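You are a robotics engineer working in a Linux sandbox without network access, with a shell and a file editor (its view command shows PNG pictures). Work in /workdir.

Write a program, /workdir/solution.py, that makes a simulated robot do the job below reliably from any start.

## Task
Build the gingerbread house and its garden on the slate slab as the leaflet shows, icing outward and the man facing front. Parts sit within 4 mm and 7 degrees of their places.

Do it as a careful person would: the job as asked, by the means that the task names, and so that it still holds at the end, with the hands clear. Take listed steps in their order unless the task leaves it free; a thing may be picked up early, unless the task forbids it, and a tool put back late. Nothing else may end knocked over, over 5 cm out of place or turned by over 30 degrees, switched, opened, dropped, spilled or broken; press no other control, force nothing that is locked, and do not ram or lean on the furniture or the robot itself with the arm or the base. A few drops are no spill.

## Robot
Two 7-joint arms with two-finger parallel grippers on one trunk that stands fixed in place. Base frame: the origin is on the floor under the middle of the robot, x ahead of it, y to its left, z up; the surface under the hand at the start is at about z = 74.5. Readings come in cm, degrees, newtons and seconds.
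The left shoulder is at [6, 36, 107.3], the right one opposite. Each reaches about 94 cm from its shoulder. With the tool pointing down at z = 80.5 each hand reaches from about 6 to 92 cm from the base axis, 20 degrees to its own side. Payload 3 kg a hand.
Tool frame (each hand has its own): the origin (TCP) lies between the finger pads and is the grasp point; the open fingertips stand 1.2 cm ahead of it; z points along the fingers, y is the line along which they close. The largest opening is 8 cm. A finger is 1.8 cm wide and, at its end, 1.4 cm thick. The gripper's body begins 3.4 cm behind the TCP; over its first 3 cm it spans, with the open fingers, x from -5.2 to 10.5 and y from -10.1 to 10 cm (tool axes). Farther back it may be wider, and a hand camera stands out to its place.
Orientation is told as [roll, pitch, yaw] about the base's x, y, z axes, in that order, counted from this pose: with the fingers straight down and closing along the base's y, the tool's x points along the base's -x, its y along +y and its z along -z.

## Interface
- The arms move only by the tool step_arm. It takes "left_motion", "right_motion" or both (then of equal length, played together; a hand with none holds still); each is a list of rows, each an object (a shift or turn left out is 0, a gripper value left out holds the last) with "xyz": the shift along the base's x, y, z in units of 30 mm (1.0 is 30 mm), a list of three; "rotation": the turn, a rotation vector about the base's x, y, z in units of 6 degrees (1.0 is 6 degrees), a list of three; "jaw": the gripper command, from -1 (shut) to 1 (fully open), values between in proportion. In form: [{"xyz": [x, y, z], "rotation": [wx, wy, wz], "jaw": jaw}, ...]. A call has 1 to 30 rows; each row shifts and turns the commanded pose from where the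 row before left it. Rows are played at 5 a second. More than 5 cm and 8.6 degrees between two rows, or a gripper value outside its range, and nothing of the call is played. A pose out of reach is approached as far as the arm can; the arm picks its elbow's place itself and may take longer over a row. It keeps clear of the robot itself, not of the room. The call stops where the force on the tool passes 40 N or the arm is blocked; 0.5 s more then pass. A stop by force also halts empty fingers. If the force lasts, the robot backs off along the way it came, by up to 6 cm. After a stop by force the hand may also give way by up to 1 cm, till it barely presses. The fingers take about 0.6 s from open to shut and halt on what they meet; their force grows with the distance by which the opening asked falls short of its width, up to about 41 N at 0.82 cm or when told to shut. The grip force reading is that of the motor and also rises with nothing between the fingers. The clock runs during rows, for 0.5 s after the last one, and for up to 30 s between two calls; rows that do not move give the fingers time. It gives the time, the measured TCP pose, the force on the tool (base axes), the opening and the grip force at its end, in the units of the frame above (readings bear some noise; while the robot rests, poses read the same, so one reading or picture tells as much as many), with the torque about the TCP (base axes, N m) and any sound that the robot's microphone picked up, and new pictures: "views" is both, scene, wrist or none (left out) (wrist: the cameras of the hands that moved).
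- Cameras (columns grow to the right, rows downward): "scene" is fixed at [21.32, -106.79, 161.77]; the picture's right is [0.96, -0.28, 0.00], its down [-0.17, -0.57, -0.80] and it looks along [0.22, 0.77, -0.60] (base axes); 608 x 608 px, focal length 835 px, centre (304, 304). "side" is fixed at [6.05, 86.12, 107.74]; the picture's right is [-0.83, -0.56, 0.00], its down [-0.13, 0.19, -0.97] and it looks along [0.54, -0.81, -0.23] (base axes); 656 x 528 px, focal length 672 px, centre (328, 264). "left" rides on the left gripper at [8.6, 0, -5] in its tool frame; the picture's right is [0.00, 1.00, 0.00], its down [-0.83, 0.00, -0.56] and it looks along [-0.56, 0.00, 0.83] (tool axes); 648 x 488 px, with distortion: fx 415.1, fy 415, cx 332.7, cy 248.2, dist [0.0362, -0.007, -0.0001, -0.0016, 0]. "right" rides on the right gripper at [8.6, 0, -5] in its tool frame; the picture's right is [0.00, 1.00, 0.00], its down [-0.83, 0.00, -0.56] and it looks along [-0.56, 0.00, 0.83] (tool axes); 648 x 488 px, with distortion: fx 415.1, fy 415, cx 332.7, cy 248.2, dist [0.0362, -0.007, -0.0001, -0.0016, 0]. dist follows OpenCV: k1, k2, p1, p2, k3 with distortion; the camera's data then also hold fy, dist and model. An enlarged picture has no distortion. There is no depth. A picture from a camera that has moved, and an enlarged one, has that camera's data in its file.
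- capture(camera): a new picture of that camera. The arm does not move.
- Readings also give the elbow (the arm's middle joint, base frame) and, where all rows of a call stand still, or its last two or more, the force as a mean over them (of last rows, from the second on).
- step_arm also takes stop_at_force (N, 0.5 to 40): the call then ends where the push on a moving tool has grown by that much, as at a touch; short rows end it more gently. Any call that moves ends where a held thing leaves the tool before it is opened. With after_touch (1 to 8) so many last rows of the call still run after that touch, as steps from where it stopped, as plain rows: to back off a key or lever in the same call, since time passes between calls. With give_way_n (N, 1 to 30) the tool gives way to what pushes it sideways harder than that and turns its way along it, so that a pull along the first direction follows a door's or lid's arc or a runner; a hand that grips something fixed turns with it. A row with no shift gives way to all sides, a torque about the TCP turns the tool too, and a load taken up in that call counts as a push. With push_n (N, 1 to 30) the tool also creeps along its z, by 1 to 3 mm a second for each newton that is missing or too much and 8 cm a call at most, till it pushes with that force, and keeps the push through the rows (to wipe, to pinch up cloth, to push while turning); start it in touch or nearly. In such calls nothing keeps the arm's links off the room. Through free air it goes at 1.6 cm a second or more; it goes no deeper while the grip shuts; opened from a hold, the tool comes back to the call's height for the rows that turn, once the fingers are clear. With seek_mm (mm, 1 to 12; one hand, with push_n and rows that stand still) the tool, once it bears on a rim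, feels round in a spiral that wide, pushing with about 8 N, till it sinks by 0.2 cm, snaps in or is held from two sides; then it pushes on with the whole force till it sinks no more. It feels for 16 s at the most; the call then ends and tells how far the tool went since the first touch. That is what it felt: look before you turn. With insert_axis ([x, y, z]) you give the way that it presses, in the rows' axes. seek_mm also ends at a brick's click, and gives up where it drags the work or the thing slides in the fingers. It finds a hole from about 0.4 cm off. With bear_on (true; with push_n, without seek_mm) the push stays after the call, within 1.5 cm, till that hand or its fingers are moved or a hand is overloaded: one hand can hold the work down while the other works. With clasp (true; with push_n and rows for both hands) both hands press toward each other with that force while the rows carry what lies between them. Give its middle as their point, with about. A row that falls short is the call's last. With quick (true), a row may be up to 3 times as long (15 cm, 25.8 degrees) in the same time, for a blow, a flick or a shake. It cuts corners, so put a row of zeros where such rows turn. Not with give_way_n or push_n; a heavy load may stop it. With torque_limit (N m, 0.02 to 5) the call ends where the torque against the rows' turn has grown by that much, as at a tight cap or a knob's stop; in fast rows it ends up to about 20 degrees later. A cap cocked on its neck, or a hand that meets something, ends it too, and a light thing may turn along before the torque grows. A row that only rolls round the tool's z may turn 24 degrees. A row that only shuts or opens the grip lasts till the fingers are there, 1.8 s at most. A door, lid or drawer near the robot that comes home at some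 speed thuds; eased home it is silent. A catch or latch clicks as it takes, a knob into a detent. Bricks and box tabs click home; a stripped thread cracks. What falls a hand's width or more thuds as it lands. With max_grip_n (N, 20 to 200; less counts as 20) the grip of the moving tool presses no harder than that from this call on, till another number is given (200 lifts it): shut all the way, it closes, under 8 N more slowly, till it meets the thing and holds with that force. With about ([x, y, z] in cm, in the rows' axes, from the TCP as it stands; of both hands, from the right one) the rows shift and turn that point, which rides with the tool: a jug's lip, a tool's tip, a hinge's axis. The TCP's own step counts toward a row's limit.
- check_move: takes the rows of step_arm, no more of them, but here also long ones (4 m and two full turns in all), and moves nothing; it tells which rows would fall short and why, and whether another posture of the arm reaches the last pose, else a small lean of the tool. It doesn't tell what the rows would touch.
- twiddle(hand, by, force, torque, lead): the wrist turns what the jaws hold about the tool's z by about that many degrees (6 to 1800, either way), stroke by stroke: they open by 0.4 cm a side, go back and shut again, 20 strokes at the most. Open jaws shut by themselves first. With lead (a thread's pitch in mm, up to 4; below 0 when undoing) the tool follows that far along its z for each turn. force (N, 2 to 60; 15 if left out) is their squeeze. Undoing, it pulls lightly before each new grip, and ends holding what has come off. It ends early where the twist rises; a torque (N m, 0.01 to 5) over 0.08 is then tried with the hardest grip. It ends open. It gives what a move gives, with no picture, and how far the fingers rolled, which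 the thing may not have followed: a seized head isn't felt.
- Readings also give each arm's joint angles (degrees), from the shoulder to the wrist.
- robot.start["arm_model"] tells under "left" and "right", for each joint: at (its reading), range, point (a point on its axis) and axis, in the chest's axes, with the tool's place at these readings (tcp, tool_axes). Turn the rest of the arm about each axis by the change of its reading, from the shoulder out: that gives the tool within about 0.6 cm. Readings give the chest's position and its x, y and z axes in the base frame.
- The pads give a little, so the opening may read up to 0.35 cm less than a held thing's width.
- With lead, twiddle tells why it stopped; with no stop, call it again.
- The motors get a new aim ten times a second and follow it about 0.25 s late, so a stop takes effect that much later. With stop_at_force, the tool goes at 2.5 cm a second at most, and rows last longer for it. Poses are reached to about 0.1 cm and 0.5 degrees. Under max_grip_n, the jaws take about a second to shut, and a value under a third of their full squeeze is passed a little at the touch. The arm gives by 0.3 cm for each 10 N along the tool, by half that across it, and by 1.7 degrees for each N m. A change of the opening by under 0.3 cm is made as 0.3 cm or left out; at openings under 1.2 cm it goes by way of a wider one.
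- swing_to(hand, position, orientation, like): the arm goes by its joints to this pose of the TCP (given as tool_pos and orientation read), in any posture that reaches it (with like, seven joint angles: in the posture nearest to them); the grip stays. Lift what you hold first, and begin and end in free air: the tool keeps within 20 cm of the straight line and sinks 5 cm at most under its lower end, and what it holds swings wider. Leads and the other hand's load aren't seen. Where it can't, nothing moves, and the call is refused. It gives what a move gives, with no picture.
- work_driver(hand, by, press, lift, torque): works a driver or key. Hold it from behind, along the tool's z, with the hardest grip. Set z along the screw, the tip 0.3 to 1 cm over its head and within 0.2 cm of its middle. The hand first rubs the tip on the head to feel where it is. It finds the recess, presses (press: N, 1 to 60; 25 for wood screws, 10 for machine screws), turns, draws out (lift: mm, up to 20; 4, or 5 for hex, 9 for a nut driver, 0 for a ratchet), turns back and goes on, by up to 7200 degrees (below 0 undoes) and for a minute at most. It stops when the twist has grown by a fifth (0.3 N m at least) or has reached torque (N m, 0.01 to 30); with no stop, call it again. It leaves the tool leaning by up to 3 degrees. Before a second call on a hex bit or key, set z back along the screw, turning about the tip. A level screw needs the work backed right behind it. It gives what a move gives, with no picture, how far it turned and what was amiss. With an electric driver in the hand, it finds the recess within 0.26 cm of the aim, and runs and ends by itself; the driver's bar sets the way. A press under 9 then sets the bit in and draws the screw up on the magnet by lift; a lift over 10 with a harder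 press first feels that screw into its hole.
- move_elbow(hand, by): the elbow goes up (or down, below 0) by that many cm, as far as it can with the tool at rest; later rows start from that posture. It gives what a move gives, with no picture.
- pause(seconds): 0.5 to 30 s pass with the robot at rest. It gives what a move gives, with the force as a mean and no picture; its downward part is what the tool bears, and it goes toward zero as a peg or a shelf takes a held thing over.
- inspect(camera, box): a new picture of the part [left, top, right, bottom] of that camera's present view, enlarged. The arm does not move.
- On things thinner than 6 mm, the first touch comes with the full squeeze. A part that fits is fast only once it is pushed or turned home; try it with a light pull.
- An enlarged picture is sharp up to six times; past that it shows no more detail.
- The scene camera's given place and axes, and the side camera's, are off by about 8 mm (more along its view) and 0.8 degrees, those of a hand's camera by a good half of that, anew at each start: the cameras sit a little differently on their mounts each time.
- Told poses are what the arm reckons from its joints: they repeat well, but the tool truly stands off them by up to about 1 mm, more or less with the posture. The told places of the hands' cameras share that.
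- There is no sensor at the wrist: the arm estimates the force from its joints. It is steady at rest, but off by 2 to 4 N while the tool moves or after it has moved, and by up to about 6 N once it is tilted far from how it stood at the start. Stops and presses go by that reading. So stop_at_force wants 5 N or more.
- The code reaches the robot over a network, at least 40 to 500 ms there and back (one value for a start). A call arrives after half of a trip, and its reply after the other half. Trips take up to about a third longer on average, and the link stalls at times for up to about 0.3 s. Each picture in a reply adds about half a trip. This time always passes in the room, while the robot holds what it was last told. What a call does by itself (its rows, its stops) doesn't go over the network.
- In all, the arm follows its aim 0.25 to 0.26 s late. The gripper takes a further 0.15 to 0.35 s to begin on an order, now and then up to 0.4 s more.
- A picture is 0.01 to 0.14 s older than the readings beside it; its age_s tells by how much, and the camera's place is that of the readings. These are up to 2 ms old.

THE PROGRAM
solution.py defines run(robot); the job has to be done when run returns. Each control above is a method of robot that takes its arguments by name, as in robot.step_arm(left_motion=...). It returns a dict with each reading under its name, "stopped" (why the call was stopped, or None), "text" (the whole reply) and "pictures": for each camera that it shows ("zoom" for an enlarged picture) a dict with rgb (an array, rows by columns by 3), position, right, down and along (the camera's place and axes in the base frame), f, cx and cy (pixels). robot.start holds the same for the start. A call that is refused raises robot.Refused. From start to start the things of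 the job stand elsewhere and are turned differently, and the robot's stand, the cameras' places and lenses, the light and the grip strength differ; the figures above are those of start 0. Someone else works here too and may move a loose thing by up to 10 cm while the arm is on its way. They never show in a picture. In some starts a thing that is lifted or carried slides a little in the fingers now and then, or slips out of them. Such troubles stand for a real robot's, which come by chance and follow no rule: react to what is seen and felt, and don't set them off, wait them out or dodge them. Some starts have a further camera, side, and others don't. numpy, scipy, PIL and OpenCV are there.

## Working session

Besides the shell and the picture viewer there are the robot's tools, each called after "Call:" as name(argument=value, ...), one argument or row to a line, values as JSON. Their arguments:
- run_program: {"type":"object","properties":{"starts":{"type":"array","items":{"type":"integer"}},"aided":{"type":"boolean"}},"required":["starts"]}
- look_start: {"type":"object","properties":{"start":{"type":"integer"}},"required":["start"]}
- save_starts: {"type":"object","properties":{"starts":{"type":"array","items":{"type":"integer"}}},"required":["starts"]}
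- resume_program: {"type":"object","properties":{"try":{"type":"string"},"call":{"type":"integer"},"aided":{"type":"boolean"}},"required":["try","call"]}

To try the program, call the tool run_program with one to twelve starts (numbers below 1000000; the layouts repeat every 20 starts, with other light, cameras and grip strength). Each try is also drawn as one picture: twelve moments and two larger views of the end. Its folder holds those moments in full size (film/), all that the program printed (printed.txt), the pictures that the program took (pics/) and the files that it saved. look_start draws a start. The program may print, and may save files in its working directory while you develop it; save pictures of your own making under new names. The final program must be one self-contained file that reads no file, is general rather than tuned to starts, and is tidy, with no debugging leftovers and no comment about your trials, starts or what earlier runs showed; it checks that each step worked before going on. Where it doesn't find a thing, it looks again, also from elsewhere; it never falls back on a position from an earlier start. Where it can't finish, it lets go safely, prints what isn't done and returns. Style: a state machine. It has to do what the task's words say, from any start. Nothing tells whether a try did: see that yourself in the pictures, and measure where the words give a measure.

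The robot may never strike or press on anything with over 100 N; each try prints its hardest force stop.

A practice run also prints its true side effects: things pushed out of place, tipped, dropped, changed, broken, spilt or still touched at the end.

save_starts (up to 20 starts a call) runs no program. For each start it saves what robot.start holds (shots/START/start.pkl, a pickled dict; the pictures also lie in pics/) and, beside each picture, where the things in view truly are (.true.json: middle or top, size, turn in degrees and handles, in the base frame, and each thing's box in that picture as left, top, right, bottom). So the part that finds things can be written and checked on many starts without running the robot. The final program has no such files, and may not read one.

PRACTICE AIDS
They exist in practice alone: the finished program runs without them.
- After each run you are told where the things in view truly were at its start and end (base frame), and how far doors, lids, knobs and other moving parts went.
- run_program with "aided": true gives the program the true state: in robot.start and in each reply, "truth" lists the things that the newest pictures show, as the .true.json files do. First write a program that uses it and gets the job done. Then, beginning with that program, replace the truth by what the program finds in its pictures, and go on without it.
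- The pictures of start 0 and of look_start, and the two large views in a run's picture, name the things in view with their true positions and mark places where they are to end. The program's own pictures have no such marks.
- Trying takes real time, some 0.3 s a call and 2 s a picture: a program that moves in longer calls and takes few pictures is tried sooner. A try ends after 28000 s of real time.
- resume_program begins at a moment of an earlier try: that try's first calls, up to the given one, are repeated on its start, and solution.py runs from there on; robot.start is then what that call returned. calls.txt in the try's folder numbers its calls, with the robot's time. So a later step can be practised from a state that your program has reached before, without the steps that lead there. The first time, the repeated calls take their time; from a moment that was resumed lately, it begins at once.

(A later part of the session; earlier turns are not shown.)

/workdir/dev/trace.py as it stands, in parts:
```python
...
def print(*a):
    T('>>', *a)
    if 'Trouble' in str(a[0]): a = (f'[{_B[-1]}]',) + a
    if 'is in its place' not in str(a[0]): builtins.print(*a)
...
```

View /tmp/s.png

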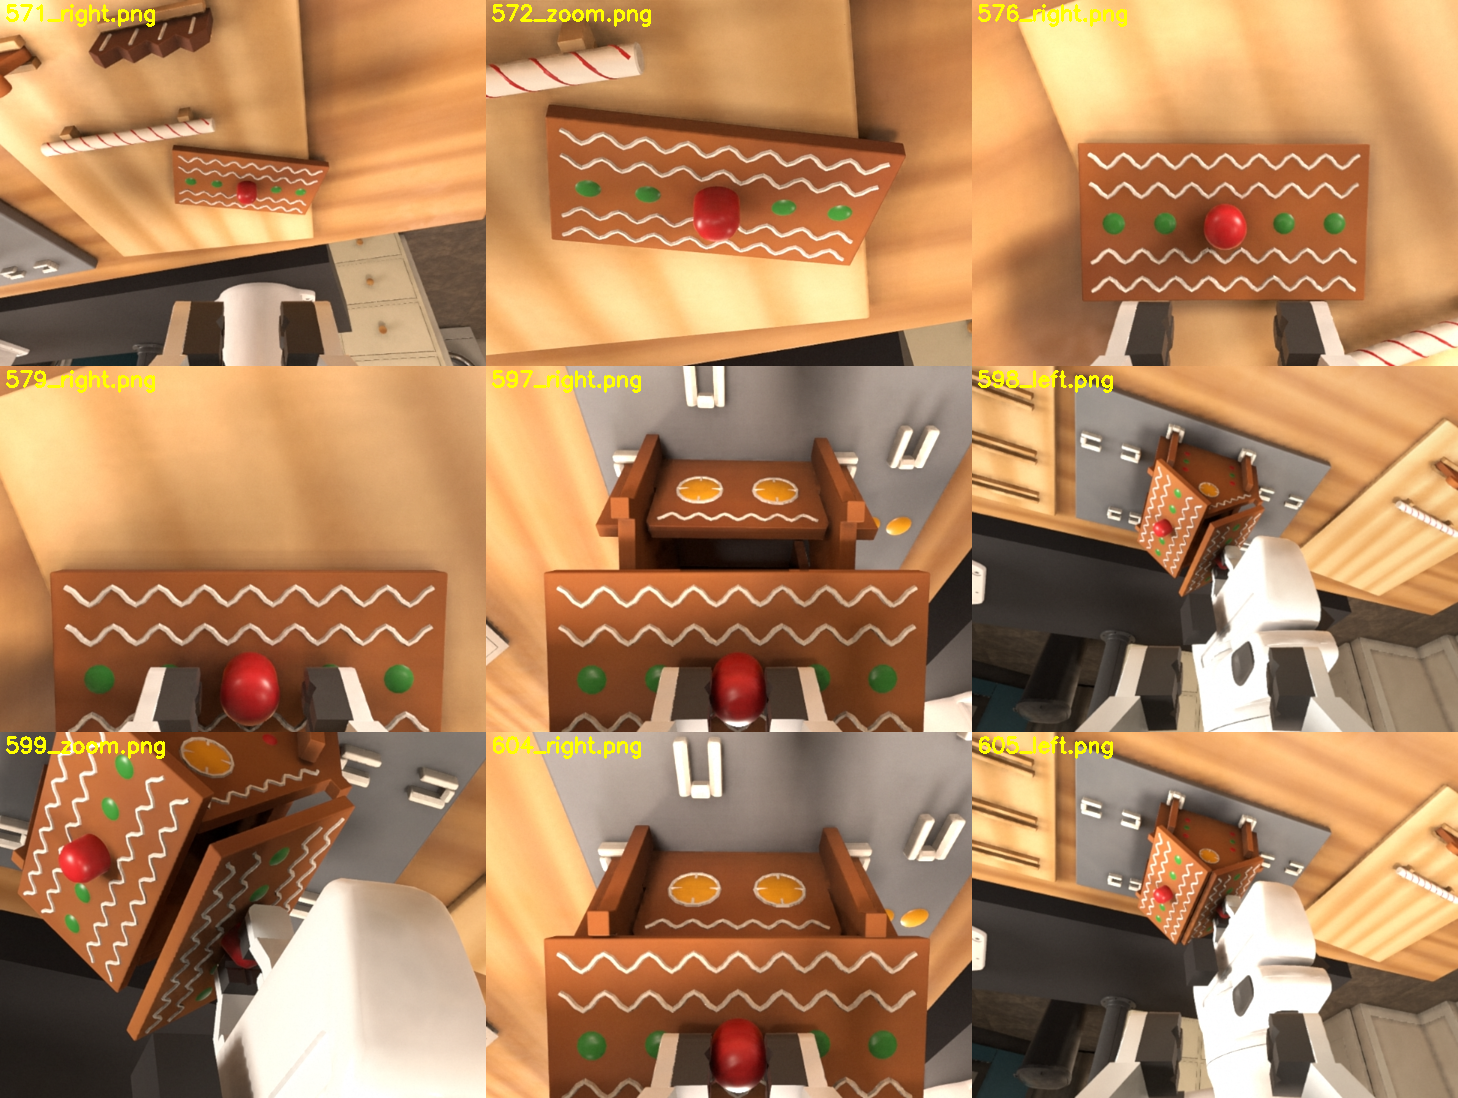

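```bash
cd /workdir; export PYTHONPATH=dev:/tmp:$PYTHONPATH; cat > dev/pics.py <<'E'
import json,glob,os,cv2,numpy as np,sys
run,lo,hi=sys.argv[1],int(sys.argv[2]),int(sys.argv[3])
num=lambda f:int(os.path.basename(f).split('_')[0])
fs=[f for f in sorted(glob.glob(f'runs/{run}/pics/*.png'), key=num) if lo<=num(f)<=hi][:12]
ims=[]
for f in fs:
    d=json.load(open(f[:-4]+'.json')); print(os.path.basename(f), [round(v,1) for v in d['position']], [round(v,2) for v in d['along']])
    im=cv2.resize(cv2.imread(f),(486,366)); cv2.putText(im,os.path.basename(f),(5,20),0,0.7,(0,255,255),2); ims.append(im)
while len(ims)%3: ims.append(np.zeros_like(ims[0]))
cv2.imwrite('/tmp/s.png',np.vstack([np.hstack(ims[i:i+3]) for i in range(0,len(ims),3)]))
E
python3 dev/pics.py 034_start307 614 655
```

```text
614_right.png [43.0, -44.6, 103.8] [0.12, 0.23, -0.97]
615_zoom.png [43.0, -44.6, 103.8] [0.12, 0.23, -0.97]
620_right.png [44.9, -49.2, 84.5] [0.1, 0.74, -0.66]
623_right.png [45.1, -48.2, 80.0] [0.1, 0.75, -0.65]
636_right.png [24.5, -34.1, 111.3] [0.57, 0.0, -0.82]
639_right.png [55.4, -55.6, 111.4] [-0.2, 0.54, -0.82]
642_right.png [52.9, -19.4, 115.5] [-0.14, -0.36, -0.92]
646_right.png [34.3, -52.9, 111.3] [0.33, 0.47, -0.82]
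650_right.png [39.0, -3.2, 107.2] [-0.26, -0.0, -0.97]
651_zoom.png [39.0, -3.2, 107.2] [-0.26, -0.0, -0.97]
655_right.png [35.5, 17.9, 98.1] [-0.13, -0.76, -0.64]
```

View /tmp/s.png

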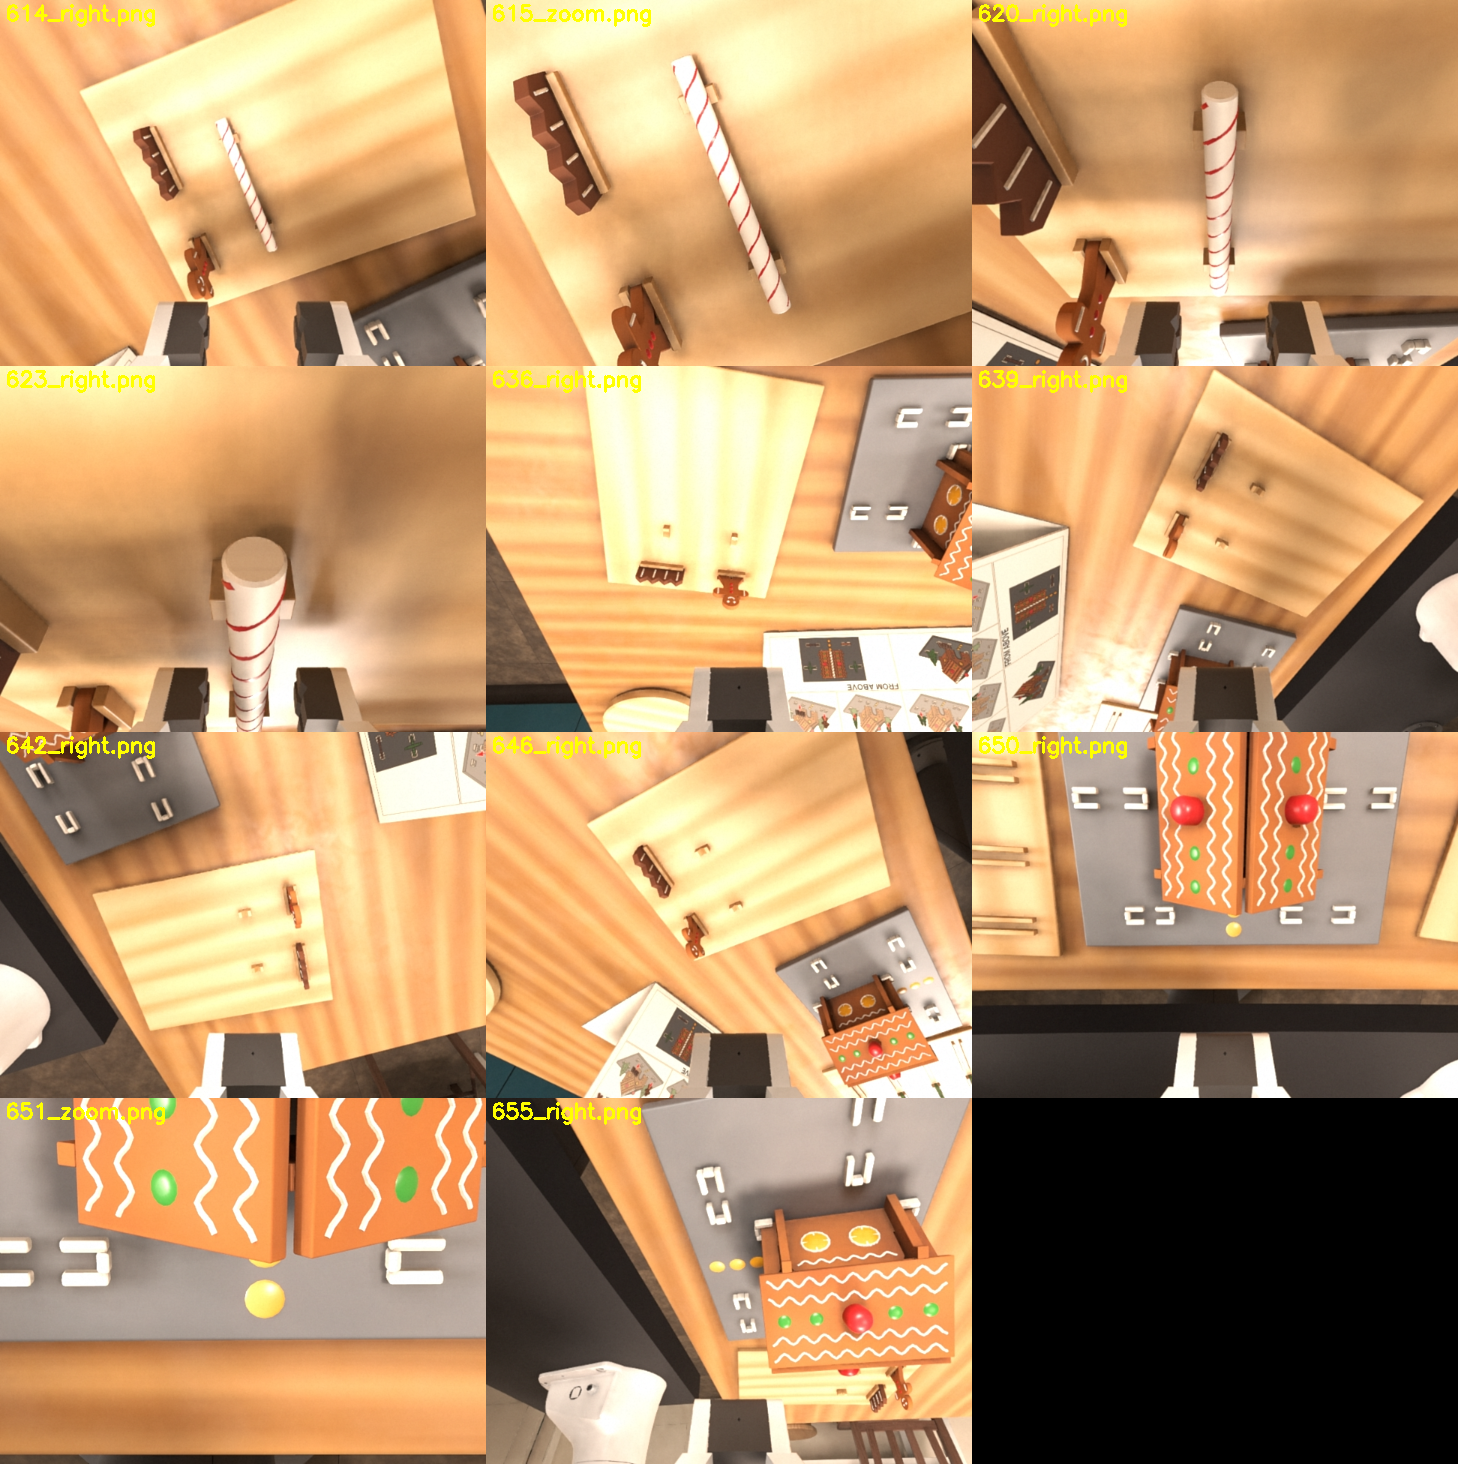

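```bash
cd /workdir; cmp solution.py /tmp/final_034.py && echo same; cmp solution.py runs/034_start307/solution.py && echo same2
```

```text
same
same2
```

Call:
run_program(
  starts=[400,401,402,405,407,410,412,414,415,416,417,418],
)

```text
start 400: the program ran to its end; ended at 933 s after 639 calls; force stops 0; side effects: none; picture: runs/035_start400/film.png
truly, at the start (base frame, cm): slate slab middle [49.8, 4.0, 75.6], turned -84.0 degrees; gingerbread wall middle [42.0, 32.5, 78.3], turned -86.0 degrees; gingerbread door gable middle [56.5, 33.4, 80.9], turned -86.0 degrees; short biscuit tree middle [41.3, 44.0, 78.3], turned -86.0 degrees; tall biscuit tree middle [55.8, 44.9, 79.3], turned -86.0 degrees; gingerbread roof middle [45.2, -22.4, 76.4], turned -87.0 degrees; gingerbread wall middle [49.0, 32.9, 78.3], turned -86.0 degrees; gingerbread plain gable middle [64.5, 33.9, 80.9], turned -86.0 degrees; short biscuit tree middle [48.3, 44.4, 78.3], turned -86.0 degrees; tall biscuit tree middle [63.8, 45.4, 79.3], turned -86.0 degrees; gingerbread roof middle [40.6, -38.4, 76.4], turned 147.0 degrees; gingerbread man middle [63.2, -21.9, 78.6], turned -87.0 degrees; chocolate biscuit fence middle [63.7, -31.9, 77.0], turned -87.0 degrees; candy stick middle [57.0, -27.3, 76.6], turned 4.0 degrees; first biscuit board middle [53.3, 37.2, 75.3], turned -86.0 degrees; second biscuit board middle [52.5, -28.5, 75.4], turned -87.0 degrees
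truly, at the end (base frame, cm): slate slab middle [49.8, 4.0, 75.6], turned -84.0 degrees; gingerbread wall middle [51.8, 8.6, 78.9], turned -174.0 degrees; gingerbread door gable middle [47.8, 3.7, 81.5], turned -84.0 degrees; short biscuit tree middle [54.9, -6.8, 78.9], turned 96.0 degrees; tall biscuit tree middle [54.9, -6.8, 79.9], turned -174.0 degrees; gingerbread roof middle [52.8, 0.7, 85.6], turned -84.0 degrees; gingerbread wall middle [52.7, -0.3, 78.9], turned 6.0 degrees; gingerbread plain gable middle [56.8, 4.6, 81.5], turned 96.0 degrees; short biscuit tree middle [52.6, 15.6, 78.9], turned 96.0 degrees; tall biscuit tree middle [52.6, 15.6, 79.9], turned -174.0 degrees; gingerbread roof middle [51.9, 7.7, 85.6], turned 96.0 degrees; gingerbread man middle [42.0, 11.7, 79.2], turned -84.0 degrees; chocolate biscuit fence middle [43.7, -5.1, 77.6], turned 96.0 degrees; candy stick middle [52.3, 4.2, 87.7], turned 96.0 degrees; first biscuit board middle [53.3, 37.2, 75.3], turned -86.0 degrees
The left wall is in its place.
The right wall is in its place.
The door gable is in its place.
The plain gable is in its place.
The left roof is in its place.
The right roof is in its place.
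The candy stick is in its place.
The right short tree is in its place.
The left short tree is in its place.
The right tall tree is in its place.
The left tall tree is in its place.
The man is in its place.
The fence is in its place.
The house and its garden are built.

start 401: the program ran to its end; ended at 915 s after 603 calls; force stops 0; side effects: none; picture: runs/035_start401/film.png
truly, at the start (base frame, cm): slate slab middle [56.6, -12.1, 75.6], turned -99.0 degrees; gingerbread wall middle [43.3, 15.8, 78.3], turned -90.0 degrees; gingerbread door gable middle [57.8, 15.8, 80.9], turned -90.0 degrees; short biscuit tree middle [43.3, 27.3, 78.3], turned -90.0 degrees; tall biscuit tree middle [57.8, 27.3, 79.3], turned -90.0 degrees; gingerbread roof middle [50.0, -37.0, 76.4], turned -90.0 degrees; gingerbread wall middle [50.3, 15.8, 78.3], turned -90.0 degrees; gingerbread plain gable middle [65.8, 15.8, 80.9], turned -90.0 degrees; short biscuit tree middle [50.3, 27.3, 78.3], turned -90.0 degrees; tall biscuit tree middle [65.8, 27.3, 79.3], turned -90.0 degrees; gingerbread roof middle [46.5, -53.1, 76.4], turned 77.0 degrees; gingerbread man middle [68.0, -37.5, 78.6], turned -90.0 degrees; chocolate biscuit fence middle [68.0, -47.5, 77.0], turned -90.0 degrees; candy stick middle [61.5, -42.5, 76.6], turned 1.0 degrees; first biscuit board middle [54.8, 19.8, 75.3], turned -90.0 degrees; second biscuit board middle [57.0, -43.5, 75.4], turned -90.0 degrees
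truly, at the end (base frame, cm): slate slab middle [56.6, -12.1, 75.6], turned -99.0 degrees; gingerbread wall middle [59.8, -8.0, 78.9], turned 171.0 degrees; gingerbread door gable middle [54.7, -11.7, 81.5], turned -99.0 degrees; short biscuit tree middle [58.8, -23.8, 78.9], turned -99.0 degrees; tall biscuit tree middle [58.9, -23.8, 79.9], turned -9.0 degrees; gingerbread roof middle [58.6, -15.9, 85.6], turned 81.0 degrees; gingerbread wall middle [58.3, -16.9, 78.9], turned -9.0 degrees; gingerbread plain gable middle [63.5, -13.1, 81.5], turned 81.0 degrees; short biscuit tree middle [62.3, -1.6, 78.9], turned -99.0 degrees; tall biscuit tree middle [62.3, -1.5, 79.9], turned -9.0 degrees; gingerbread roof middle [59.8, -8.9, 85.6], turned 81.0 degrees; gingerbread man middle [51.1, -2.6, 79.2], turned -99.0 degrees; chocolate biscuit fence middle [48.3, -19.3, 77.6], turned 81.0 degrees; candy stick middle [59.2, -12.4, 87.7], turned -99.0 degrees; second biscuit board middle [57.1, -43.5, 75.4], turned -90.0 degrees
truly, parts that move: pink mailer left outer wall turns from 90 (shut) to 0 (open) degrees: -0 at the start, -0 to -0 on the way, -0 at the end
The left wall is in its place.
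The right wall is in its place.
The door gable is in its place.
The plain gable is in its place.
The left roof is in its place.
The right roof is in its place.
The candy stick is in its place.
The right short tree is in its place.
The left short tree is in its place.
The right tall tree is in its place.
The left tall tree is in its place.
The man is in its place.
The fence is in its place.
The house and its garden are built.

start 402: the program ran to its end; ended at 1022 s after 648 calls; force stops 0; side effects: none; picture: runs/035_start402/film.png
truly, at the start (base frame, cm): slate slab middle [52.1, -7.5, 75.6], turned -95.0 degrees; gingerbread wall middle [38.9, 22.2, 78.3], turned -86.0 degrees; gingerbread door gable middle [53.3, 23.2, 80.9], turned -86.0 degrees; short biscuit tree middle [38.1, 33.7, 78.3], turned -86.0 degrees; tall biscuit tree middle [52.6, 34.7, 79.3], turned -86.0 degrees; gingerbread roof middle [45.0, -32.0, 76.4], turned -90.0 degrees; gingerbread wall middle [45.9, 22.7, 78.3], turned -86.0 degrees; gingerbread plain gable middle [61.3, 23.7, 80.9], turned -86.0 degrees; short biscuit tree middle [45.1, 34.2, 78.3], turned -86.0 degrees; tall biscuit tree middle [60.6, 35.2, 79.3], turned -86.0 degrees; gingerbread roof middle [37.4, -47.6, 76.4], turned -13.0 degrees; gingerbread man middle [63.0, -32.5, 78.6], turned -90.0 degrees; chocolate biscuit fence middle [63.0, -42.5, 77.0], turned -90.0 degrees; candy stick middle [56.5, -37.5, 76.6], turned 1.0 degrees; first biscuit board middle [50.1, 27.0, 75.3], turned -86.0 degrees; second biscuit board middle [52.0, -38.5, 75.4], turned -90.0 degrees
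truly, at the end (base frame, cm): slate slab middle [52.1, -7.5, 75.6], turned -95.0 degrees; gingerbread wall middle [54.8, -3.2, 78.9], turned 175.0 degrees; gingerbread door gable middle [50.1, -7.3, 81.5], turned -94.0 degrees; short biscuit tree middle [55.1, -19.1, 78.9], turned -95.0 degrees; tall biscuit tree middle [55.1, -19.1, 79.9], turned 175.0 degrees; gingerbread roof middle [54.3, -11.2, 85.6], turned -95.0 degrees; gingerbread wall middle [54.2, -12.2, 78.9], turned -5.0 degrees; gingerbread plain gable middle [59.0, -8.0, 81.5], turned 86.0 degrees; short biscuit tree middle [56.9, 3.4, 78.9], turned 86.0 degrees; tall biscuit tree middle [56.9, 3.3, 79.9], turned 176.0 degrees; gingerbread roof middle [54.8, -4.1, 85.6], turned -95.0 degrees; gingerbread man middle [45.8, 1.4, 79.2], turned -95.0 degrees; chocolate biscuit fence middle [44.4, -15.4, 77.6], turned 85.0 degrees; candy stick middle [54.6, -7.7, 87.7], turned -95.0 degrees; second biscuit board middle [52.0, -38.5, 75.4], turned -90.0 degrees
The left wall is in its place.
The right wall is in its place.
The door gable is in its place.
The plain gable is in its place.
The left roof is in its place.
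Trouble: the roof slipped out of the fingers
The right roof is in its place.
The candy stick is in its place.
The right short tree is in its place.
The left short tree is in its place.
The right tall tree is in its place.
The left tall tree is in its place.
The man is in its place.
The fence is in its place.
The house and its garden are built.

start 405: the program ran to its end; ended at 1157 s after 702 calls; force stops 0; side effects: none; picture: runs/035_start405/film.png
truly, at the start (base frame, cm): slate slab middle [46.1, -5.7, 75.6], turned -88.0 degrees; gingerbread wall middle [35.6, 23.0, 78.3], turned -89.0 degrees; gingerbread door gable middle [50.1, 23.2, 80.9], turned -89.0 degrees; short biscuit tree middle [35.4, 34.5, 78.3], turned -89.0 degrees; tall biscuit tree middle [49.9, 34.7, 79.3], turned -89.0 degrees; gingerbread roof middle [34.0, -30.4, 76.4], turned -177.0 degrees; gingerbread wall middle [42.6, 23.1, 78.3], turned -89.0 degrees; gingerbread plain gable middle [58.1, 23.4, 80.9], turned -89.0 degrees; short biscuit tree middle [42.4, 34.6, 78.3], turned -89.0 degrees; tall biscuit tree middle [57.9, 34.9, 79.3], turned -89.0 degrees; gingerbread roof middle [43.2, -47.1, 76.4], turned 178.0 degrees; gingerbread man middle [58.0, -32.5, 78.6], turned -90.0 degrees; chocolate biscuit fence middle [58.0, -42.5, 77.0], turned -90.0 degrees; candy stick middle [51.5, -37.5, 76.6], turned 0.0 degrees; first biscuit board middle [47.1, 27.2, 75.3], turned -89.0 degrees; gingerbread leaflet middle [84.0, -8.0, 87.8], turned -92.0 degrees
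truly, at the end (base frame, cm): slate slab middle [46.1, -5.7, 75.6], turned -88.0 degrees; gingerbread wall middle [48.4, -1.0, 78.9], turned -178.0 degrees; gingerbread door gable middle [44.1, -5.7, 81.5], turned -88.0 degrees; short biscuit tree middle [50.6, -16.8, 78.9], turned -88.0 degrees; tall biscuit tree middle [50.6, -16.7, 79.9], turned -178.0 degrees; gingerbread roof middle [48.5, -1.9, 85.6], turned 92.0 degrees; gingerbread wall middle [48.7, -10.0, 78.9], turned 2.0 degrees; gingerbread plain gable middle [53.1, -5.3, 81.5], turned 92.0 degrees; short biscuit tree middle [49.7, 5.7, 78.9], turned -88.0 degrees; tall biscuit tree middle [49.6, 5.7, 79.9], turned -178.0 degrees; gingerbread roof middle [48.7, -9.0, 85.6], turned -88.0 degrees; gingerbread man middle [38.8, 2.5, 79.2], turned -87.0 degrees; chocolate biscuit fence middle [39.4, -14.4, 77.6], turned 92.0 degrees; candy stick middle [48.5, -5.5, 87.7], turned 92.0 degrees; second biscuit board middle [47.1, -38.5, 75.4], turned -90.0 degrees
The left wall is in its place.
Trouble: the wall slipped out of the fingers
Trouble: the wall slipped out of the fingers
The right wall is in its place.
The door gable is in its place.
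The plain gable is in its place.
The left roof is in its place.
The right roof is in its place.
The candy stick is in its place.
The right short tree is in its place.
The left short tree is in its place.
The right tall tree is in its place.
The left tall tree is in its place.
The man is in its place.
The fence is in its place.
The house and its garden are built.

start 407: the program ran to its end; ended at 1157 s after 748 calls; force stops 0; side effects: none; picture: runs/035_start407/film.png
truly, at the start (base frame, cm): slate slab middle [38.5, -4.8, 75.6], turned -89.0 degrees; gingerbread wall middle [31.0, 21.2, 78.3], turned -91.0 degrees; gingerbread door gable middle [45.5, 20.9, 80.9], turned -91.0 degrees; short biscuit tree middle [31.2, 32.7, 78.3], turned -91.0 degrees; tall biscuit tree middle [45.7, 32.4, 79.3], turned -91.0 degrees; gingerbread roof middle [27.6, -29.7, 76.4], turned -5.0 degrees; gingerbread wall middle [38.0, 21.1, 78.3], turned -91.0 degrees; gingerbread plain gable middle [53.5, 20.8, 80.9], turned -91.0 degrees; short biscuit tree middle [38.2, 32.6, 78.3], turned -91.0 degrees; tall biscuit tree middle [53.7, 32.3, 79.3], turned -91.0 degrees; gingerbread roof middle [37.7, -44.6, 76.4], turned -28.0 degrees; gingerbread man middle [53.7, -34.4, 78.6], turned -98.0 degrees; chocolate biscuit fence middle [52.3, -44.3, 77.0], turned -98.0 degrees; candy stick middle [46.6, -38.5, 76.6], turned -8.0 degrees; gingerbread leaflet middle [75.4, -7.3, 87.8], turned -87.0 degrees; first biscuit board middle [42.5, 25.0, 75.3], turned -91.0 degrees
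truly, at the end (base frame, cm): slate slab middle [38.5, -4.8, 75.6], turned -89.0 degrees; gingerbread wall middle [40.9, -0.2, 78.9], turned -179.0 degrees; gingerbread door gable middle [36.4, -4.7, 81.5], turned -90.0 degrees; short biscuit tree middle [42.6, -16.0, 78.9], turned -90.0 degrees; tall biscuit tree middle [42.5, -15.9, 79.9], turned -179.0 degrees; gingerbread roof middle [41.0, -1.1, 85.6], turned -90.0 degrees; gingerbread wall middle [41.0, -9.2, 78.9], turned 1.0 degrees; gingerbread plain gable middle [45.5, -4.6, 81.5], turned 91.0 degrees; short biscuit tree middle [42.4, 6.5, 78.9], turned 90.0 degrees; tall biscuit tree middle [42.4, 6.5, 79.9], turned 0.0 degrees; gingerbread roof middle [41.0, -8.2, 85.6], turned 90.0 degrees; gingerbread man middle [31.4, 3.6, 79.2], turned -89.0 degrees; chocolate biscuit fence middle [31.6, -13.3, 77.6], turned 90.0 degrees; candy stick middle [41.0, -4.7, 87.7], turned -90.0 degrees; second biscuit board middle [42.0, -38.8, 75.4], turned -98.0 degrees
The left wall is in its place.
The right wall is in its place.
The door gable is in its place.
The plain gable is in its place.
Trouble: the left arm finds no clear way
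The left roof is in its place.
The right roof is in its place.
The candy stick is in its place.
The right short tree is in its place.
The left short tree is in its place.
The right tall tree is in its place.
The left tall tree is in its place.
The man is in its place.
The fence is in its place.
The house and its garden are built.

start 410: the program ran to its end; ended at 1023 s after 611 calls; force stops 0; side effects: none; picture: runs/035_start410/film.png
truly, at the start (base frame, cm): slate slab middle [50.4, -1.8, 75.6], turned -99.0 degrees; gingerbread wall middle [39.2, 25.5, 78.3], turned -86.0 degrees; gingerbread door gable middle [53.6, 26.5, 80.9], turned -86.0 degrees; short biscuit tree middle [38.3, 36.9, 78.3], turned -86.0 degrees; tall biscuit tree middle [52.8, 38.0, 79.3], turned -86.0 degrees; gingerbread roof middle [44.0, -31.7, 76.4], turned -85.0 degrees; gingerbread wall middle [46.1, 26.0, 78.3], turned -86.0 degrees; gingerbread plain gable middle [61.6, 27.1, 80.9], turned -86.0 degrees; short biscuit tree middle [45.3, 37.4, 78.3], turned -86.0 degrees; tall biscuit tree middle [60.7, 38.6, 79.3], turned -86.0 degrees; gingerbread roof middle [41.6, -44.3, 76.4], turned -178.0 degrees; gingerbread man middle [62.0, -30.7, 78.6], turned -85.0 degrees; chocolate biscuit fence middle [62.8, -40.7, 77.0], turned -85.0 degrees; candy stick middle [55.9, -36.2, 76.6], turned 4.0 degrees; first biscuit board middle [50.3, 30.3, 75.3], turned -86.0 degrees
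truly, at the end (base frame, cm): slate slab middle [50.4, -1.8, 75.6], turned -99.0 degrees; gingerbread wall middle [53.6, 2.3, 78.9], turned 171.0 degrees; gingerbread door gable middle [48.5, -1.4, 81.5], turned -99.0 degrees; short biscuit tree middle [52.5, -13.6, 78.9], turned -99.0 degrees; tall biscuit tree middle [52.5, -13.6, 79.9], turned 171.0 degrees; gingerbread roof middle [52.4, -5.6, 85.6], turned 81.0 degrees; gingerbread wall middle [52.2, -6.6, 78.9], turned -9.0 degrees; gingerbread plain gable middle [57.3, -2.8, 81.5], turned 81.0 degrees; short biscuit tree middle [56.2, 8.6, 78.9], turned 81.0 degrees; tall biscuit tree middle [56.1, 8.6, 79.9], turned 171.0 degrees; gingerbread roof middle [53.5, 1.4, 85.6], turned 81.0 degrees; gingerbread man middle [44.8, 7.7, 79.2], turned -99.0 degrees; chocolate biscuit fence middle [42.1, -9.0, 77.6], turned 81.0 degrees; candy stick middle [52.9, -2.1, 87.7], turned -99.0 degrees; second biscuit board middle [51.4, -37.6, 75.4], turned -85.0 degrees
Trouble: the wall slipped out of the fingers
The right wall is in its place.
The door gable is in its place.
The plain gable is in its place.
The left roof is in its place.
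The right roof is in its place.
The candy stick is in its place.
The right short tree is in its place.
The left short tree is in its place.
The right tall tree is in its place.
The left tall tree is in its place.
The man is in its place.
The fence is in its place.
The house and its garden are built.

start 412: the program ran to its end; ended at 1031 s after 607 calls; force stops 0; side effects: none; picture: runs/035_start412/film.png
truly, at the start (base frame, cm): slate slab middle [56.8, -7.0, 75.6], turned -88.0 degrees; gingerbread wall middle [52.3, 20.2, 78.3], turned -89.0 degrees; gingerbread door gable middle [66.8, 20.4, 80.9], turned -89.0 degrees; short biscuit tree middle [52.2, 31.7, 78.3], turned -89.0 degrees; tall biscuit tree middle [66.7, 31.9, 79.3], turned -89.0 degrees; gingerbread roof middle [53.5, -31.9, 76.4], turned -85.0 degrees; gingerbread wall middle [59.3, 20.3, 78.3], turned -89.0 degrees; gingerbread plain gable middle [74.8, 20.5, 80.9], turned -89.0 degrees; short biscuit tree middle [59.2, 31.8, 78.3], turned -89.0 degrees; tall biscuit tree middle [74.7, 32.0, 79.3], turned -89.0 degrees; gingerbread roof middle [53.2, -46.0, 76.4], turned 23.0 degrees; gingerbread man middle [71.5, -31.0, 78.6], turned -85.0 degrees; chocolate biscuit fence middle [72.3, -40.9, 77.0], turned -85.0 degrees; candy stick middle [65.4, -36.5, 76.6], turned 5.0 degrees; first biscuit board middle [63.8, 24.4, 75.3], turned -89.0 degrees; second biscuit board middle [61.0, -37.8, 75.4], turned -85.0 degrees
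truly, at the end (base frame, cm): slate slab middle [56.8, -7.0, 75.6], turned -88.0 degrees; gingerbread wall middle [59.2, -2.5, 78.9], turned -177.0 degrees; gingerbread door gable middle [54.9, -7.1, 81.5], turned -88.0 degrees; short biscuit tree middle [61.3, -18.1, 78.9], turned -87.0 degrees; tall biscuit tree middle [61.3, -18.1, 79.9], turned -177.0 degrees; gingerbread roof middle [59.5, -10.4, 85.6], turned -88.0 degrees; gingerbread wall middle [59.5, -11.4, 78.9], turned 3.0 degrees; gingerbread plain gable middle [63.8, -6.7, 81.5], turned 92.0 degrees; short biscuit tree middle [60.3, 4.4, 78.9], turned -88.0 degrees; tall biscuit tree middle [60.4, 4.3, 79.9], turned 3.0 degrees; gingerbread roof middle [59.2, -3.3, 85.6], turned 92.0 degrees; gingerbread man middle [49.5, 1.2, 79.2], turned -88.0 degrees; chocolate biscuit fence middle [50.2, -15.8, 77.6], turned 92.0 degrees; candy stick middle [59.3, -6.9, 87.7], turned -88.0 degrees
The left wall is in its place.
The right wall is in its place.
The door gable is in its place.
The plain gable is in its place.
The left roof is in its place.
The right roof is in its place.
The candy stick is in its place.
The right short tree is in its place.
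The left short tree is in its place.
The right tall tree is in its place.
The left tall tree is in its place.
The man is in its place.
The fence is in its place.
The house and its garden are built.

start 414: the program ran to its end; ended at 1069 s after 646 calls; force stops 0; side effects: none; picture: runs/035_start414/film.png
truly, at the start (base frame, cm): slate slab middle [38.4, -2.9, 75.6], turned -87.0 degrees; gingerbread wall middle [31.3, 23.3, 78.3], turned -85.0 degrees; gingerbread door gable middle [45.7, 24.5, 80.9], turned -85.0 degrees; short biscuit tree middle [30.3, 34.8, 78.3], turned -85.0 degrees; tall biscuit tree middle [44.8, 36.0, 79.3], turned -85.0 degrees; gingerbread roof middle [35.5, -27.4, 76.4], turned -93.0 degrees; gingerbread wall middle [38.2, 23.9, 78.3], turned -85.0 degrees; gingerbread plain gable middle [53.7, 25.2, 80.9], turned -85.0 degrees; short biscuit tree middle [37.3, 35.4, 78.3], turned -85.0 degrees; tall biscuit tree middle [52.7, 36.7, 79.3], turned -85.0 degrees; gingerbread roof middle [32.4, -44.8, 76.4], turned -74.0 degrees; gingerbread man middle [53.4, -28.9, 78.6], turned -93.0 degrees; chocolate biscuit fence middle [52.9, -38.9, 77.0], turned -93.0 degrees; candy stick middle [46.7, -33.5, 76.6], turned -1.0 degrees; first biscuit board middle [42.4, 28.3, 75.3], turned -85.0 degrees; gingerbread leaflet middle [76.3, 0.9, 87.8], turned -94.0 degrees
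truly, at the end (base frame, cm): slate slab middle [38.4, -2.9, 75.6], turned -87.0 degrees; gingerbread wall middle [40.6, 1.8, 78.9], turned -177.0 degrees; gingerbread door gable middle [36.4, -2.9, 81.5], turned -87.0 degrees; short biscuit tree middle [42.9, -13.9, 78.9], turned -87.0 degrees; tall biscuit tree middle [42.9, -14.0, 79.9], turned -177.0 degrees; gingerbread roof middle [41.0, -6.2, 85.6], turned -87.0 degrees; gingerbread wall middle [41.1, -7.2, 78.9], turned 3.0 degrees; gingerbread plain gable middle [45.4, -2.5, 81.5], turned 93.0 degrees; short biscuit tree middle [41.8, 8.6, 78.9], turned 93.0 degrees; tall biscuit tree middle [41.8, 8.6, 79.9], turned 3.0 degrees; gingerbread roof middle [40.6, 0.9, 85.6], turned -87.0 degrees; gingerbread man middle [30.9, 5.3, 79.2], turned -86.0 degrees; chocolate biscuit fence middle [31.8, -11.7, 77.6], turned 93.0 degrees; candy stick middle [40.8, -2.7, 87.7], turned -87.0 degrees; second biscuit board middle [42.1, -34.3, 75.4], turned -93.0 degrees; first biscuit board middle [42.4, 28.3, 75.3], turned -85.0 degrees
The left wall is in its place.
The right wall is in its place.
The door gable is in its place.
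The plain gable is in its place.
The left roof is in its place.
The right roof is in its place.
The candy stick is in its place.
The right short tree is in its place.
The left short tree is in its place.
The right tall tree is in its place.
The left tall tree is in its place.
The man is in its place.
The fence is in its place.
The house and its garden are built.

start 415: the program ran to its end; ended at 956 s after 642 calls; force stops 0; side effects: none; picture: runs/035_start415/film.png
truly, at the start (base frame, cm): slate slab middle [53.4, -10.6, 75.6], turned -92.0 degrees; gingerbread wall middle [45.6, 15.3, 78.3], turned -88.0 degrees; gingerbread door gable middle [60.1, 15.7, 80.9], turned -88.0 degrees; short biscuit tree middle [45.3, 26.8, 78.3], turned -88.0 degrees; tall biscuit tree middle [59.8, 27.2, 79.3], turned -88.0 degrees; gingerbread roof middle [50.0, -37.0, 76.4], turned -90.0 degrees; gingerbread wall middle [52.6, 15.5, 78.3], turned -88.0 degrees; gingerbread plain gable middle [68.1, 15.9, 80.9], turned -88.0 degrees; short biscuit tree middle [52.3, 27.0, 78.3], turned -88.0 degrees; tall biscuit tree middle [67.8, 27.4, 79.3], turned -88.0 degrees; gingerbread roof middle [44.9, -54.4, 76.4], turned -29.0 degrees; gingerbread man middle [68.0, -37.5, 78.6], turned -90.0 degrees; chocolate biscuit fence middle [68.0, -47.5, 77.0], turned -90.0 degrees; candy stick middle [61.5, -42.5, 76.6], turned 2.0 degrees; first biscuit board middle [57.0, 19.6, 75.3], turned -88.0 degrees; second biscuit board middle [57.0, -43.5, 75.4], turned -90.0 degrees
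truly, at the end (base frame, cm): slate slab middle [53.4, -10.6, 75.6], turned -92.0 degrees; gingerbread wall middle [55.9, -6.2, 78.9], turned 179.0 degrees; gingerbread door gable middle [51.4, -10.6, 81.5], turned -92.0 degrees; short biscuit tree middle [57.0, -22.0, 78.9], turned -92.0 degrees; tall biscuit tree middle [57.1, -22.0, 79.9], turned -2.0 degrees; gingerbread roof middle [55.8, -14.2, 85.6], turned 89.0 degrees; gingerbread wall middle [55.7, -15.2, 78.9], turned -1.0 degrees; gingerbread plain gable middle [60.3, -10.8, 81.5], turned 88.0 degrees; short biscuit tree middle [57.6, 0.5, 78.9], turned -91.0 degrees; tall biscuit tree middle [57.7, 0.5, 79.9], turned -1.0 degrees; gingerbread roof middle [55.9, -7.1, 85.6], turned -91.0 degrees; gingerbread man middle [46.6, -1.9, 79.2], turned -92.0 degrees; chocolate biscuit fence middle [46.1, -18.9, 77.6], turned 89.0 degrees; candy stick middle [55.9, -10.7, 87.8], turned -96.0 degrees; second biscuit board middle [56.9, -43.5, 75.4], turned -90.0 degrees
The left wall is in its place.
The right wall is in its place.
The door gable is in its place.
The plain gable is in its place.
The left roof is in its place.
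Trouble: the roof does not come free
The right roof is in its place.
The candy stick is in its place.
The right short tree is in its place.
The left short tree is in its place.
The right tall tree is in its place.
The left tall tree is in its place.
The man is in its place.
The fence is in its place.
The house and its garden are built.

start 416: the program ran to its end; ended at 1065 s after 640 calls; force stops 0; side effects: none; picture: runs/035_start416/film.png
truly, at the start (base frame, cm): slate slab middle [41.4, -11.6, 75.6], turned -85.0 degrees; gingerbread wall middle [28.4, 16.7, 78.3], turned -89.0 degrees; gingerbread door gable middle [42.9, 16.8, 80.9], turned -89.0 degrees; short biscuit tree middle [28.3, 28.2, 78.3], turned -89.0 degrees; tall biscuit tree middle [42.8, 28.3, 79.3], turned -89.0 degrees; gingerbread roof middle [35.3, -37.0, 76.4], turned -101.0 degrees; gingerbread wall middle [35.4, 16.7, 78.3], turned -89.0 degrees; gingerbread plain gable middle [50.9, 16.9, 80.9], turned -89.0 degrees; short biscuit tree middle [35.3, 28.2, 78.3], turned -89.0 degrees; tall biscuit tree middle [50.8, 28.4, 79.3], turned -89.0 degrees; gingerbread roof middle [35.8, -50.1, 76.4], turned 174.0 degrees; gingerbread man middle [52.9, -40.9, 78.6], turned -101.0 degrees; chocolate biscuit fence middle [51.0, -50.8, 77.0], turned -101.0 degrees; candy stick middle [45.5, -44.6, 76.6], turned -12.0 degrees; first biscuit board middle [39.9, 20.8, 75.3], turned -89.0 degrees; gingerbread leaflet middle [75.2, -12.3, 87.8], turned -85.0 degrees
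truly, at the end (base frame, cm): slate slab middle [41.4, -11.6, 75.6], turned -85.0 degrees; gingerbread wall middle [43.6, -6.9, 78.9], turned -175.0 degrees; gingerbread door gable middle [39.5, -11.7, 81.5], turned -85.0 degrees; short biscuit tree middle [46.3, -22.5, 78.9], turned -85.0 degrees; tall biscuit tree middle [46.3, -22.5, 79.9], turned -175.0 degrees; gingerbread roof middle [43.6, -7.8, 85.6], turned 95.0 degrees; gingerbread wall middle [44.3, -15.8, 78.9], turned 5.0 degrees; gingerbread plain gable middle [48.4, -11.0, 81.5], turned 95.0 degrees; short biscuit tree middle [44.4, 0.0, 78.9], turned -86.0 degrees; tall biscuit tree middle [44.4, -0.1, 79.9], turned 4.0 degrees; gingerbread roof middle [44.2, -14.9, 85.6], turned -85.0 degrees; gingerbread man middle [33.7, -3.7, 79.2], turned -85.0 degrees; chocolate biscuit fence middle [35.1, -20.6, 77.6], turned 95.0 degrees; candy stick middle [44.0, -11.4, 87.7], turned 95.0 degrees; second biscuit board middle [41.0, -44.7, 75.4], turned -101.0 degrees
The left wall is in its place.
The right wall is in its place.
The door gable is in its place.
The plain gable is in its place.
The left roof is in its place.
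The right roof is in its place.
The candy stick is in its place.
The right short tree is in its place.
The left short tree is in its place.
The right tall tree is in its place.
The left tall tree is in its place.
The man is in its place.
The fence is in its place.
The house and its garden are built.

start 417: the program ran to its end; ended at 1199 s after 637 calls; force stops 0; side effects: none; picture: runs/035_start417/film.png
truly, at the start (base frame, cm): slate slab middle [46.5, -6.4, 75.6], turned -82.0 degrees; gingerbread wall middle [36.0, 20.2, 78.3], turned -89.0 degrees; gingerbread door gable middle [50.5, 20.4, 80.9], turned -89.0 degrees; short biscuit tree middle [35.9, 31.7, 78.3], turned -89.0 degrees; tall biscuit tree middle [50.4, 31.9, 79.3], turned -89.0 degrees; gingerbread roof middle [39.4, -32.2, 76.4], turned -86.0 degrees; gingerbread wall middle [43.0, 20.3, 78.3], turned -89.0 degrees; gingerbread plain gable middle [58.5, 20.5, 80.9], turned -89.0 degrees; short biscuit tree middle [42.9, 31.8, 78.3], turned -89.0 degrees; tall biscuit tree middle [58.4, 32.0, 79.3], turned -89.0 degrees; gingerbread roof middle [39.1, -48.4, 76.4], turned -81.0 degrees; gingerbread man middle [57.4, -31.5, 78.6], turned -86.0 degrees; chocolate biscuit fence middle [58.1, -41.5, 77.0], turned -86.0 degrees; candy stick middle [51.3, -36.9, 76.6], turned 5.0 degrees; first biscuit board middle [47.5, 24.4, 75.3], turned -89.0 degrees; gingerbread leaflet middle [80.4, -5.5, 87.8], turned -87.0 degrees
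truly, at the end (base frame, cm): slate slab middle [46.5, -6.4, 75.6], turned -82.0 degrees; gingerbread wall middle [48.3, -1.6, 78.9], turned -172.0 degrees; gingerbread door gable middle [44.4, -6.7, 81.5], turned -82.0 degrees; short biscuit tree middle [52.0, -17.0, 78.9], turned -82.0 degrees; tall biscuit tree middle [52.0, -17.0, 79.9], turned -172.0 degrees; gingerbread roof middle [49.5, -9.6, 85.6], turned -82.0 degrees; gingerbread wall middle [49.6, -10.5, 78.9], turned 8.0 degrees; gingerbread plain gable middle [53.3, -5.4, 81.5], turned 98.0 degrees; short biscuit tree middle [48.9, 5.3, 78.9], turned -82.0 degrees; tall biscuit tree middle [48.9, 5.3, 79.9], turned 8.0 degrees; gingerbread roof middle [48.4, -2.5, 85.6], turned -82.0 degrees; gingerbread man middle [38.4, 1.0, 79.2], turned -82.0 degrees; chocolate biscuit fence middle [40.8, -15.8, 77.6], turned 98.0 degrees; candy stick middle [49.0, -6.0, 87.7], turned 98.0 degrees; second biscuit board middle [46.9, -38.2, 75.4], turned -86.0 degrees
The left wall is in its place.
The right wall is in its place.
The door gable is in its place.
The plain gable is in its place.
The left roof is in its place.
The right roof is in its place.
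The candy stick is in its place.
The right short tree is in its place.
The left short tree is in its place.
The right tall tree is in its place.
The left tall tree is in its place.
The man is in its place.
The fence is in its place.
The house and its garden are built.

start 418: the program ran to its end; ended at 949 s after 599 calls; force stops 0; side effects: none; picture: runs/035_start418/film.png
truly, at the start (base frame, cm): slate slab middle [54.4, -6.9, 75.6], turned -76.0 degrees; gingerbread wall middle [40.1, 20.7, 78.3], turned -86.0 degrees; gingerbread door gable middle [54.6, 21.8, 80.9], turned -86.0 degrees; short biscuit tree middle [39.2, 32.2, 78.3], turned -86.0 degrees; tall biscuit tree middle [53.7, 33.3, 79.3], turned -86.0 degrees; gingerbread roof middle [42.6, -33.9, 76.4], turned -86.0 degrees; gingerbread wall middle [47.1, 21.3, 78.3], turned -86.0 degrees; gingerbread plain gable middle [62.5, 22.4, 80.9], turned -86.0 degrees; short biscuit tree middle [46.2, 32.7, 78.3], turned -86.0 degrees; tall biscuit tree middle [61.7, 33.9, 79.3], turned -86.0 degrees; gingerbread roof middle [43.8, -49.2, 76.4], turned 169.0 degrees; gingerbread man middle [60.6, -33.2, 78.6], turned -86.0 degrees; chocolate biscuit fence middle [61.3, -43.2, 77.0], turned -86.0 degrees; candy stick middle [54.5, -38.6, 76.6], turned 5.0 degrees; first biscuit board middle [51.3, 25.6, 75.3], turned -86.0 degrees; gingerbread leaflet middle [86.8, -5.9, 87.8], turned -89.0 degrees
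truly, at the end (base frame, cm): slate slab middle [54.4, -6.9, 75.6], turned -76.0 degrees; gingerbread wall middle [55.7, -1.9, 78.9], turned -166.0 degrees; gingerbread door gable middle [52.5, -7.3, 81.5], turned -76.0 degrees; short biscuit tree middle [61.0, -16.8, 78.9], turned -76.0 degrees; tall biscuit tree middle [61.0, -16.8, 79.9], turned 14.0 degrees; gingerbread roof middle [55.8, -2.8, 85.6], turned -76.0 degrees; gingerbread wall middle [57.9, -10.6, 78.9], turned 14.0 degrees; gingerbread plain gable middle [61.1, -5.2, 81.5], turned 104.0 degrees; short biscuit tree middle [55.4, 4.9, 78.9], turned -76.0 degrees; tall biscuit tree middle [55.4, 4.9, 79.9], turned -166.0 degrees; gingerbread roof middle [57.7, -9.7, 85.6], turned -76.0 degrees; gingerbread man middle [45.5, -0.4, 79.2], turned -76.0 degrees; chocolate biscuit fence middle [49.7, -16.9, 77.6], turned 105.0 degrees; candy stick middle [56.7, -6.3, 87.8], turned 104.0 degrees; second biscuit board middle [50.0, -39.9, 75.4], turned -86.0 degrees
The left wall is in its place.
The right wall is in its place.
The door gable is in its place.
The plain gable is in its place.
The left roof is in its place.
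The right roof is in its place.
The candy stick is in its place.
The right short tree is in its place.
The left short tree is in its place.
The right tall tree is in its place.
The left tall tree is in its place.
The man is in its place.
The fence is in its place.
The house and its garden are built.
```

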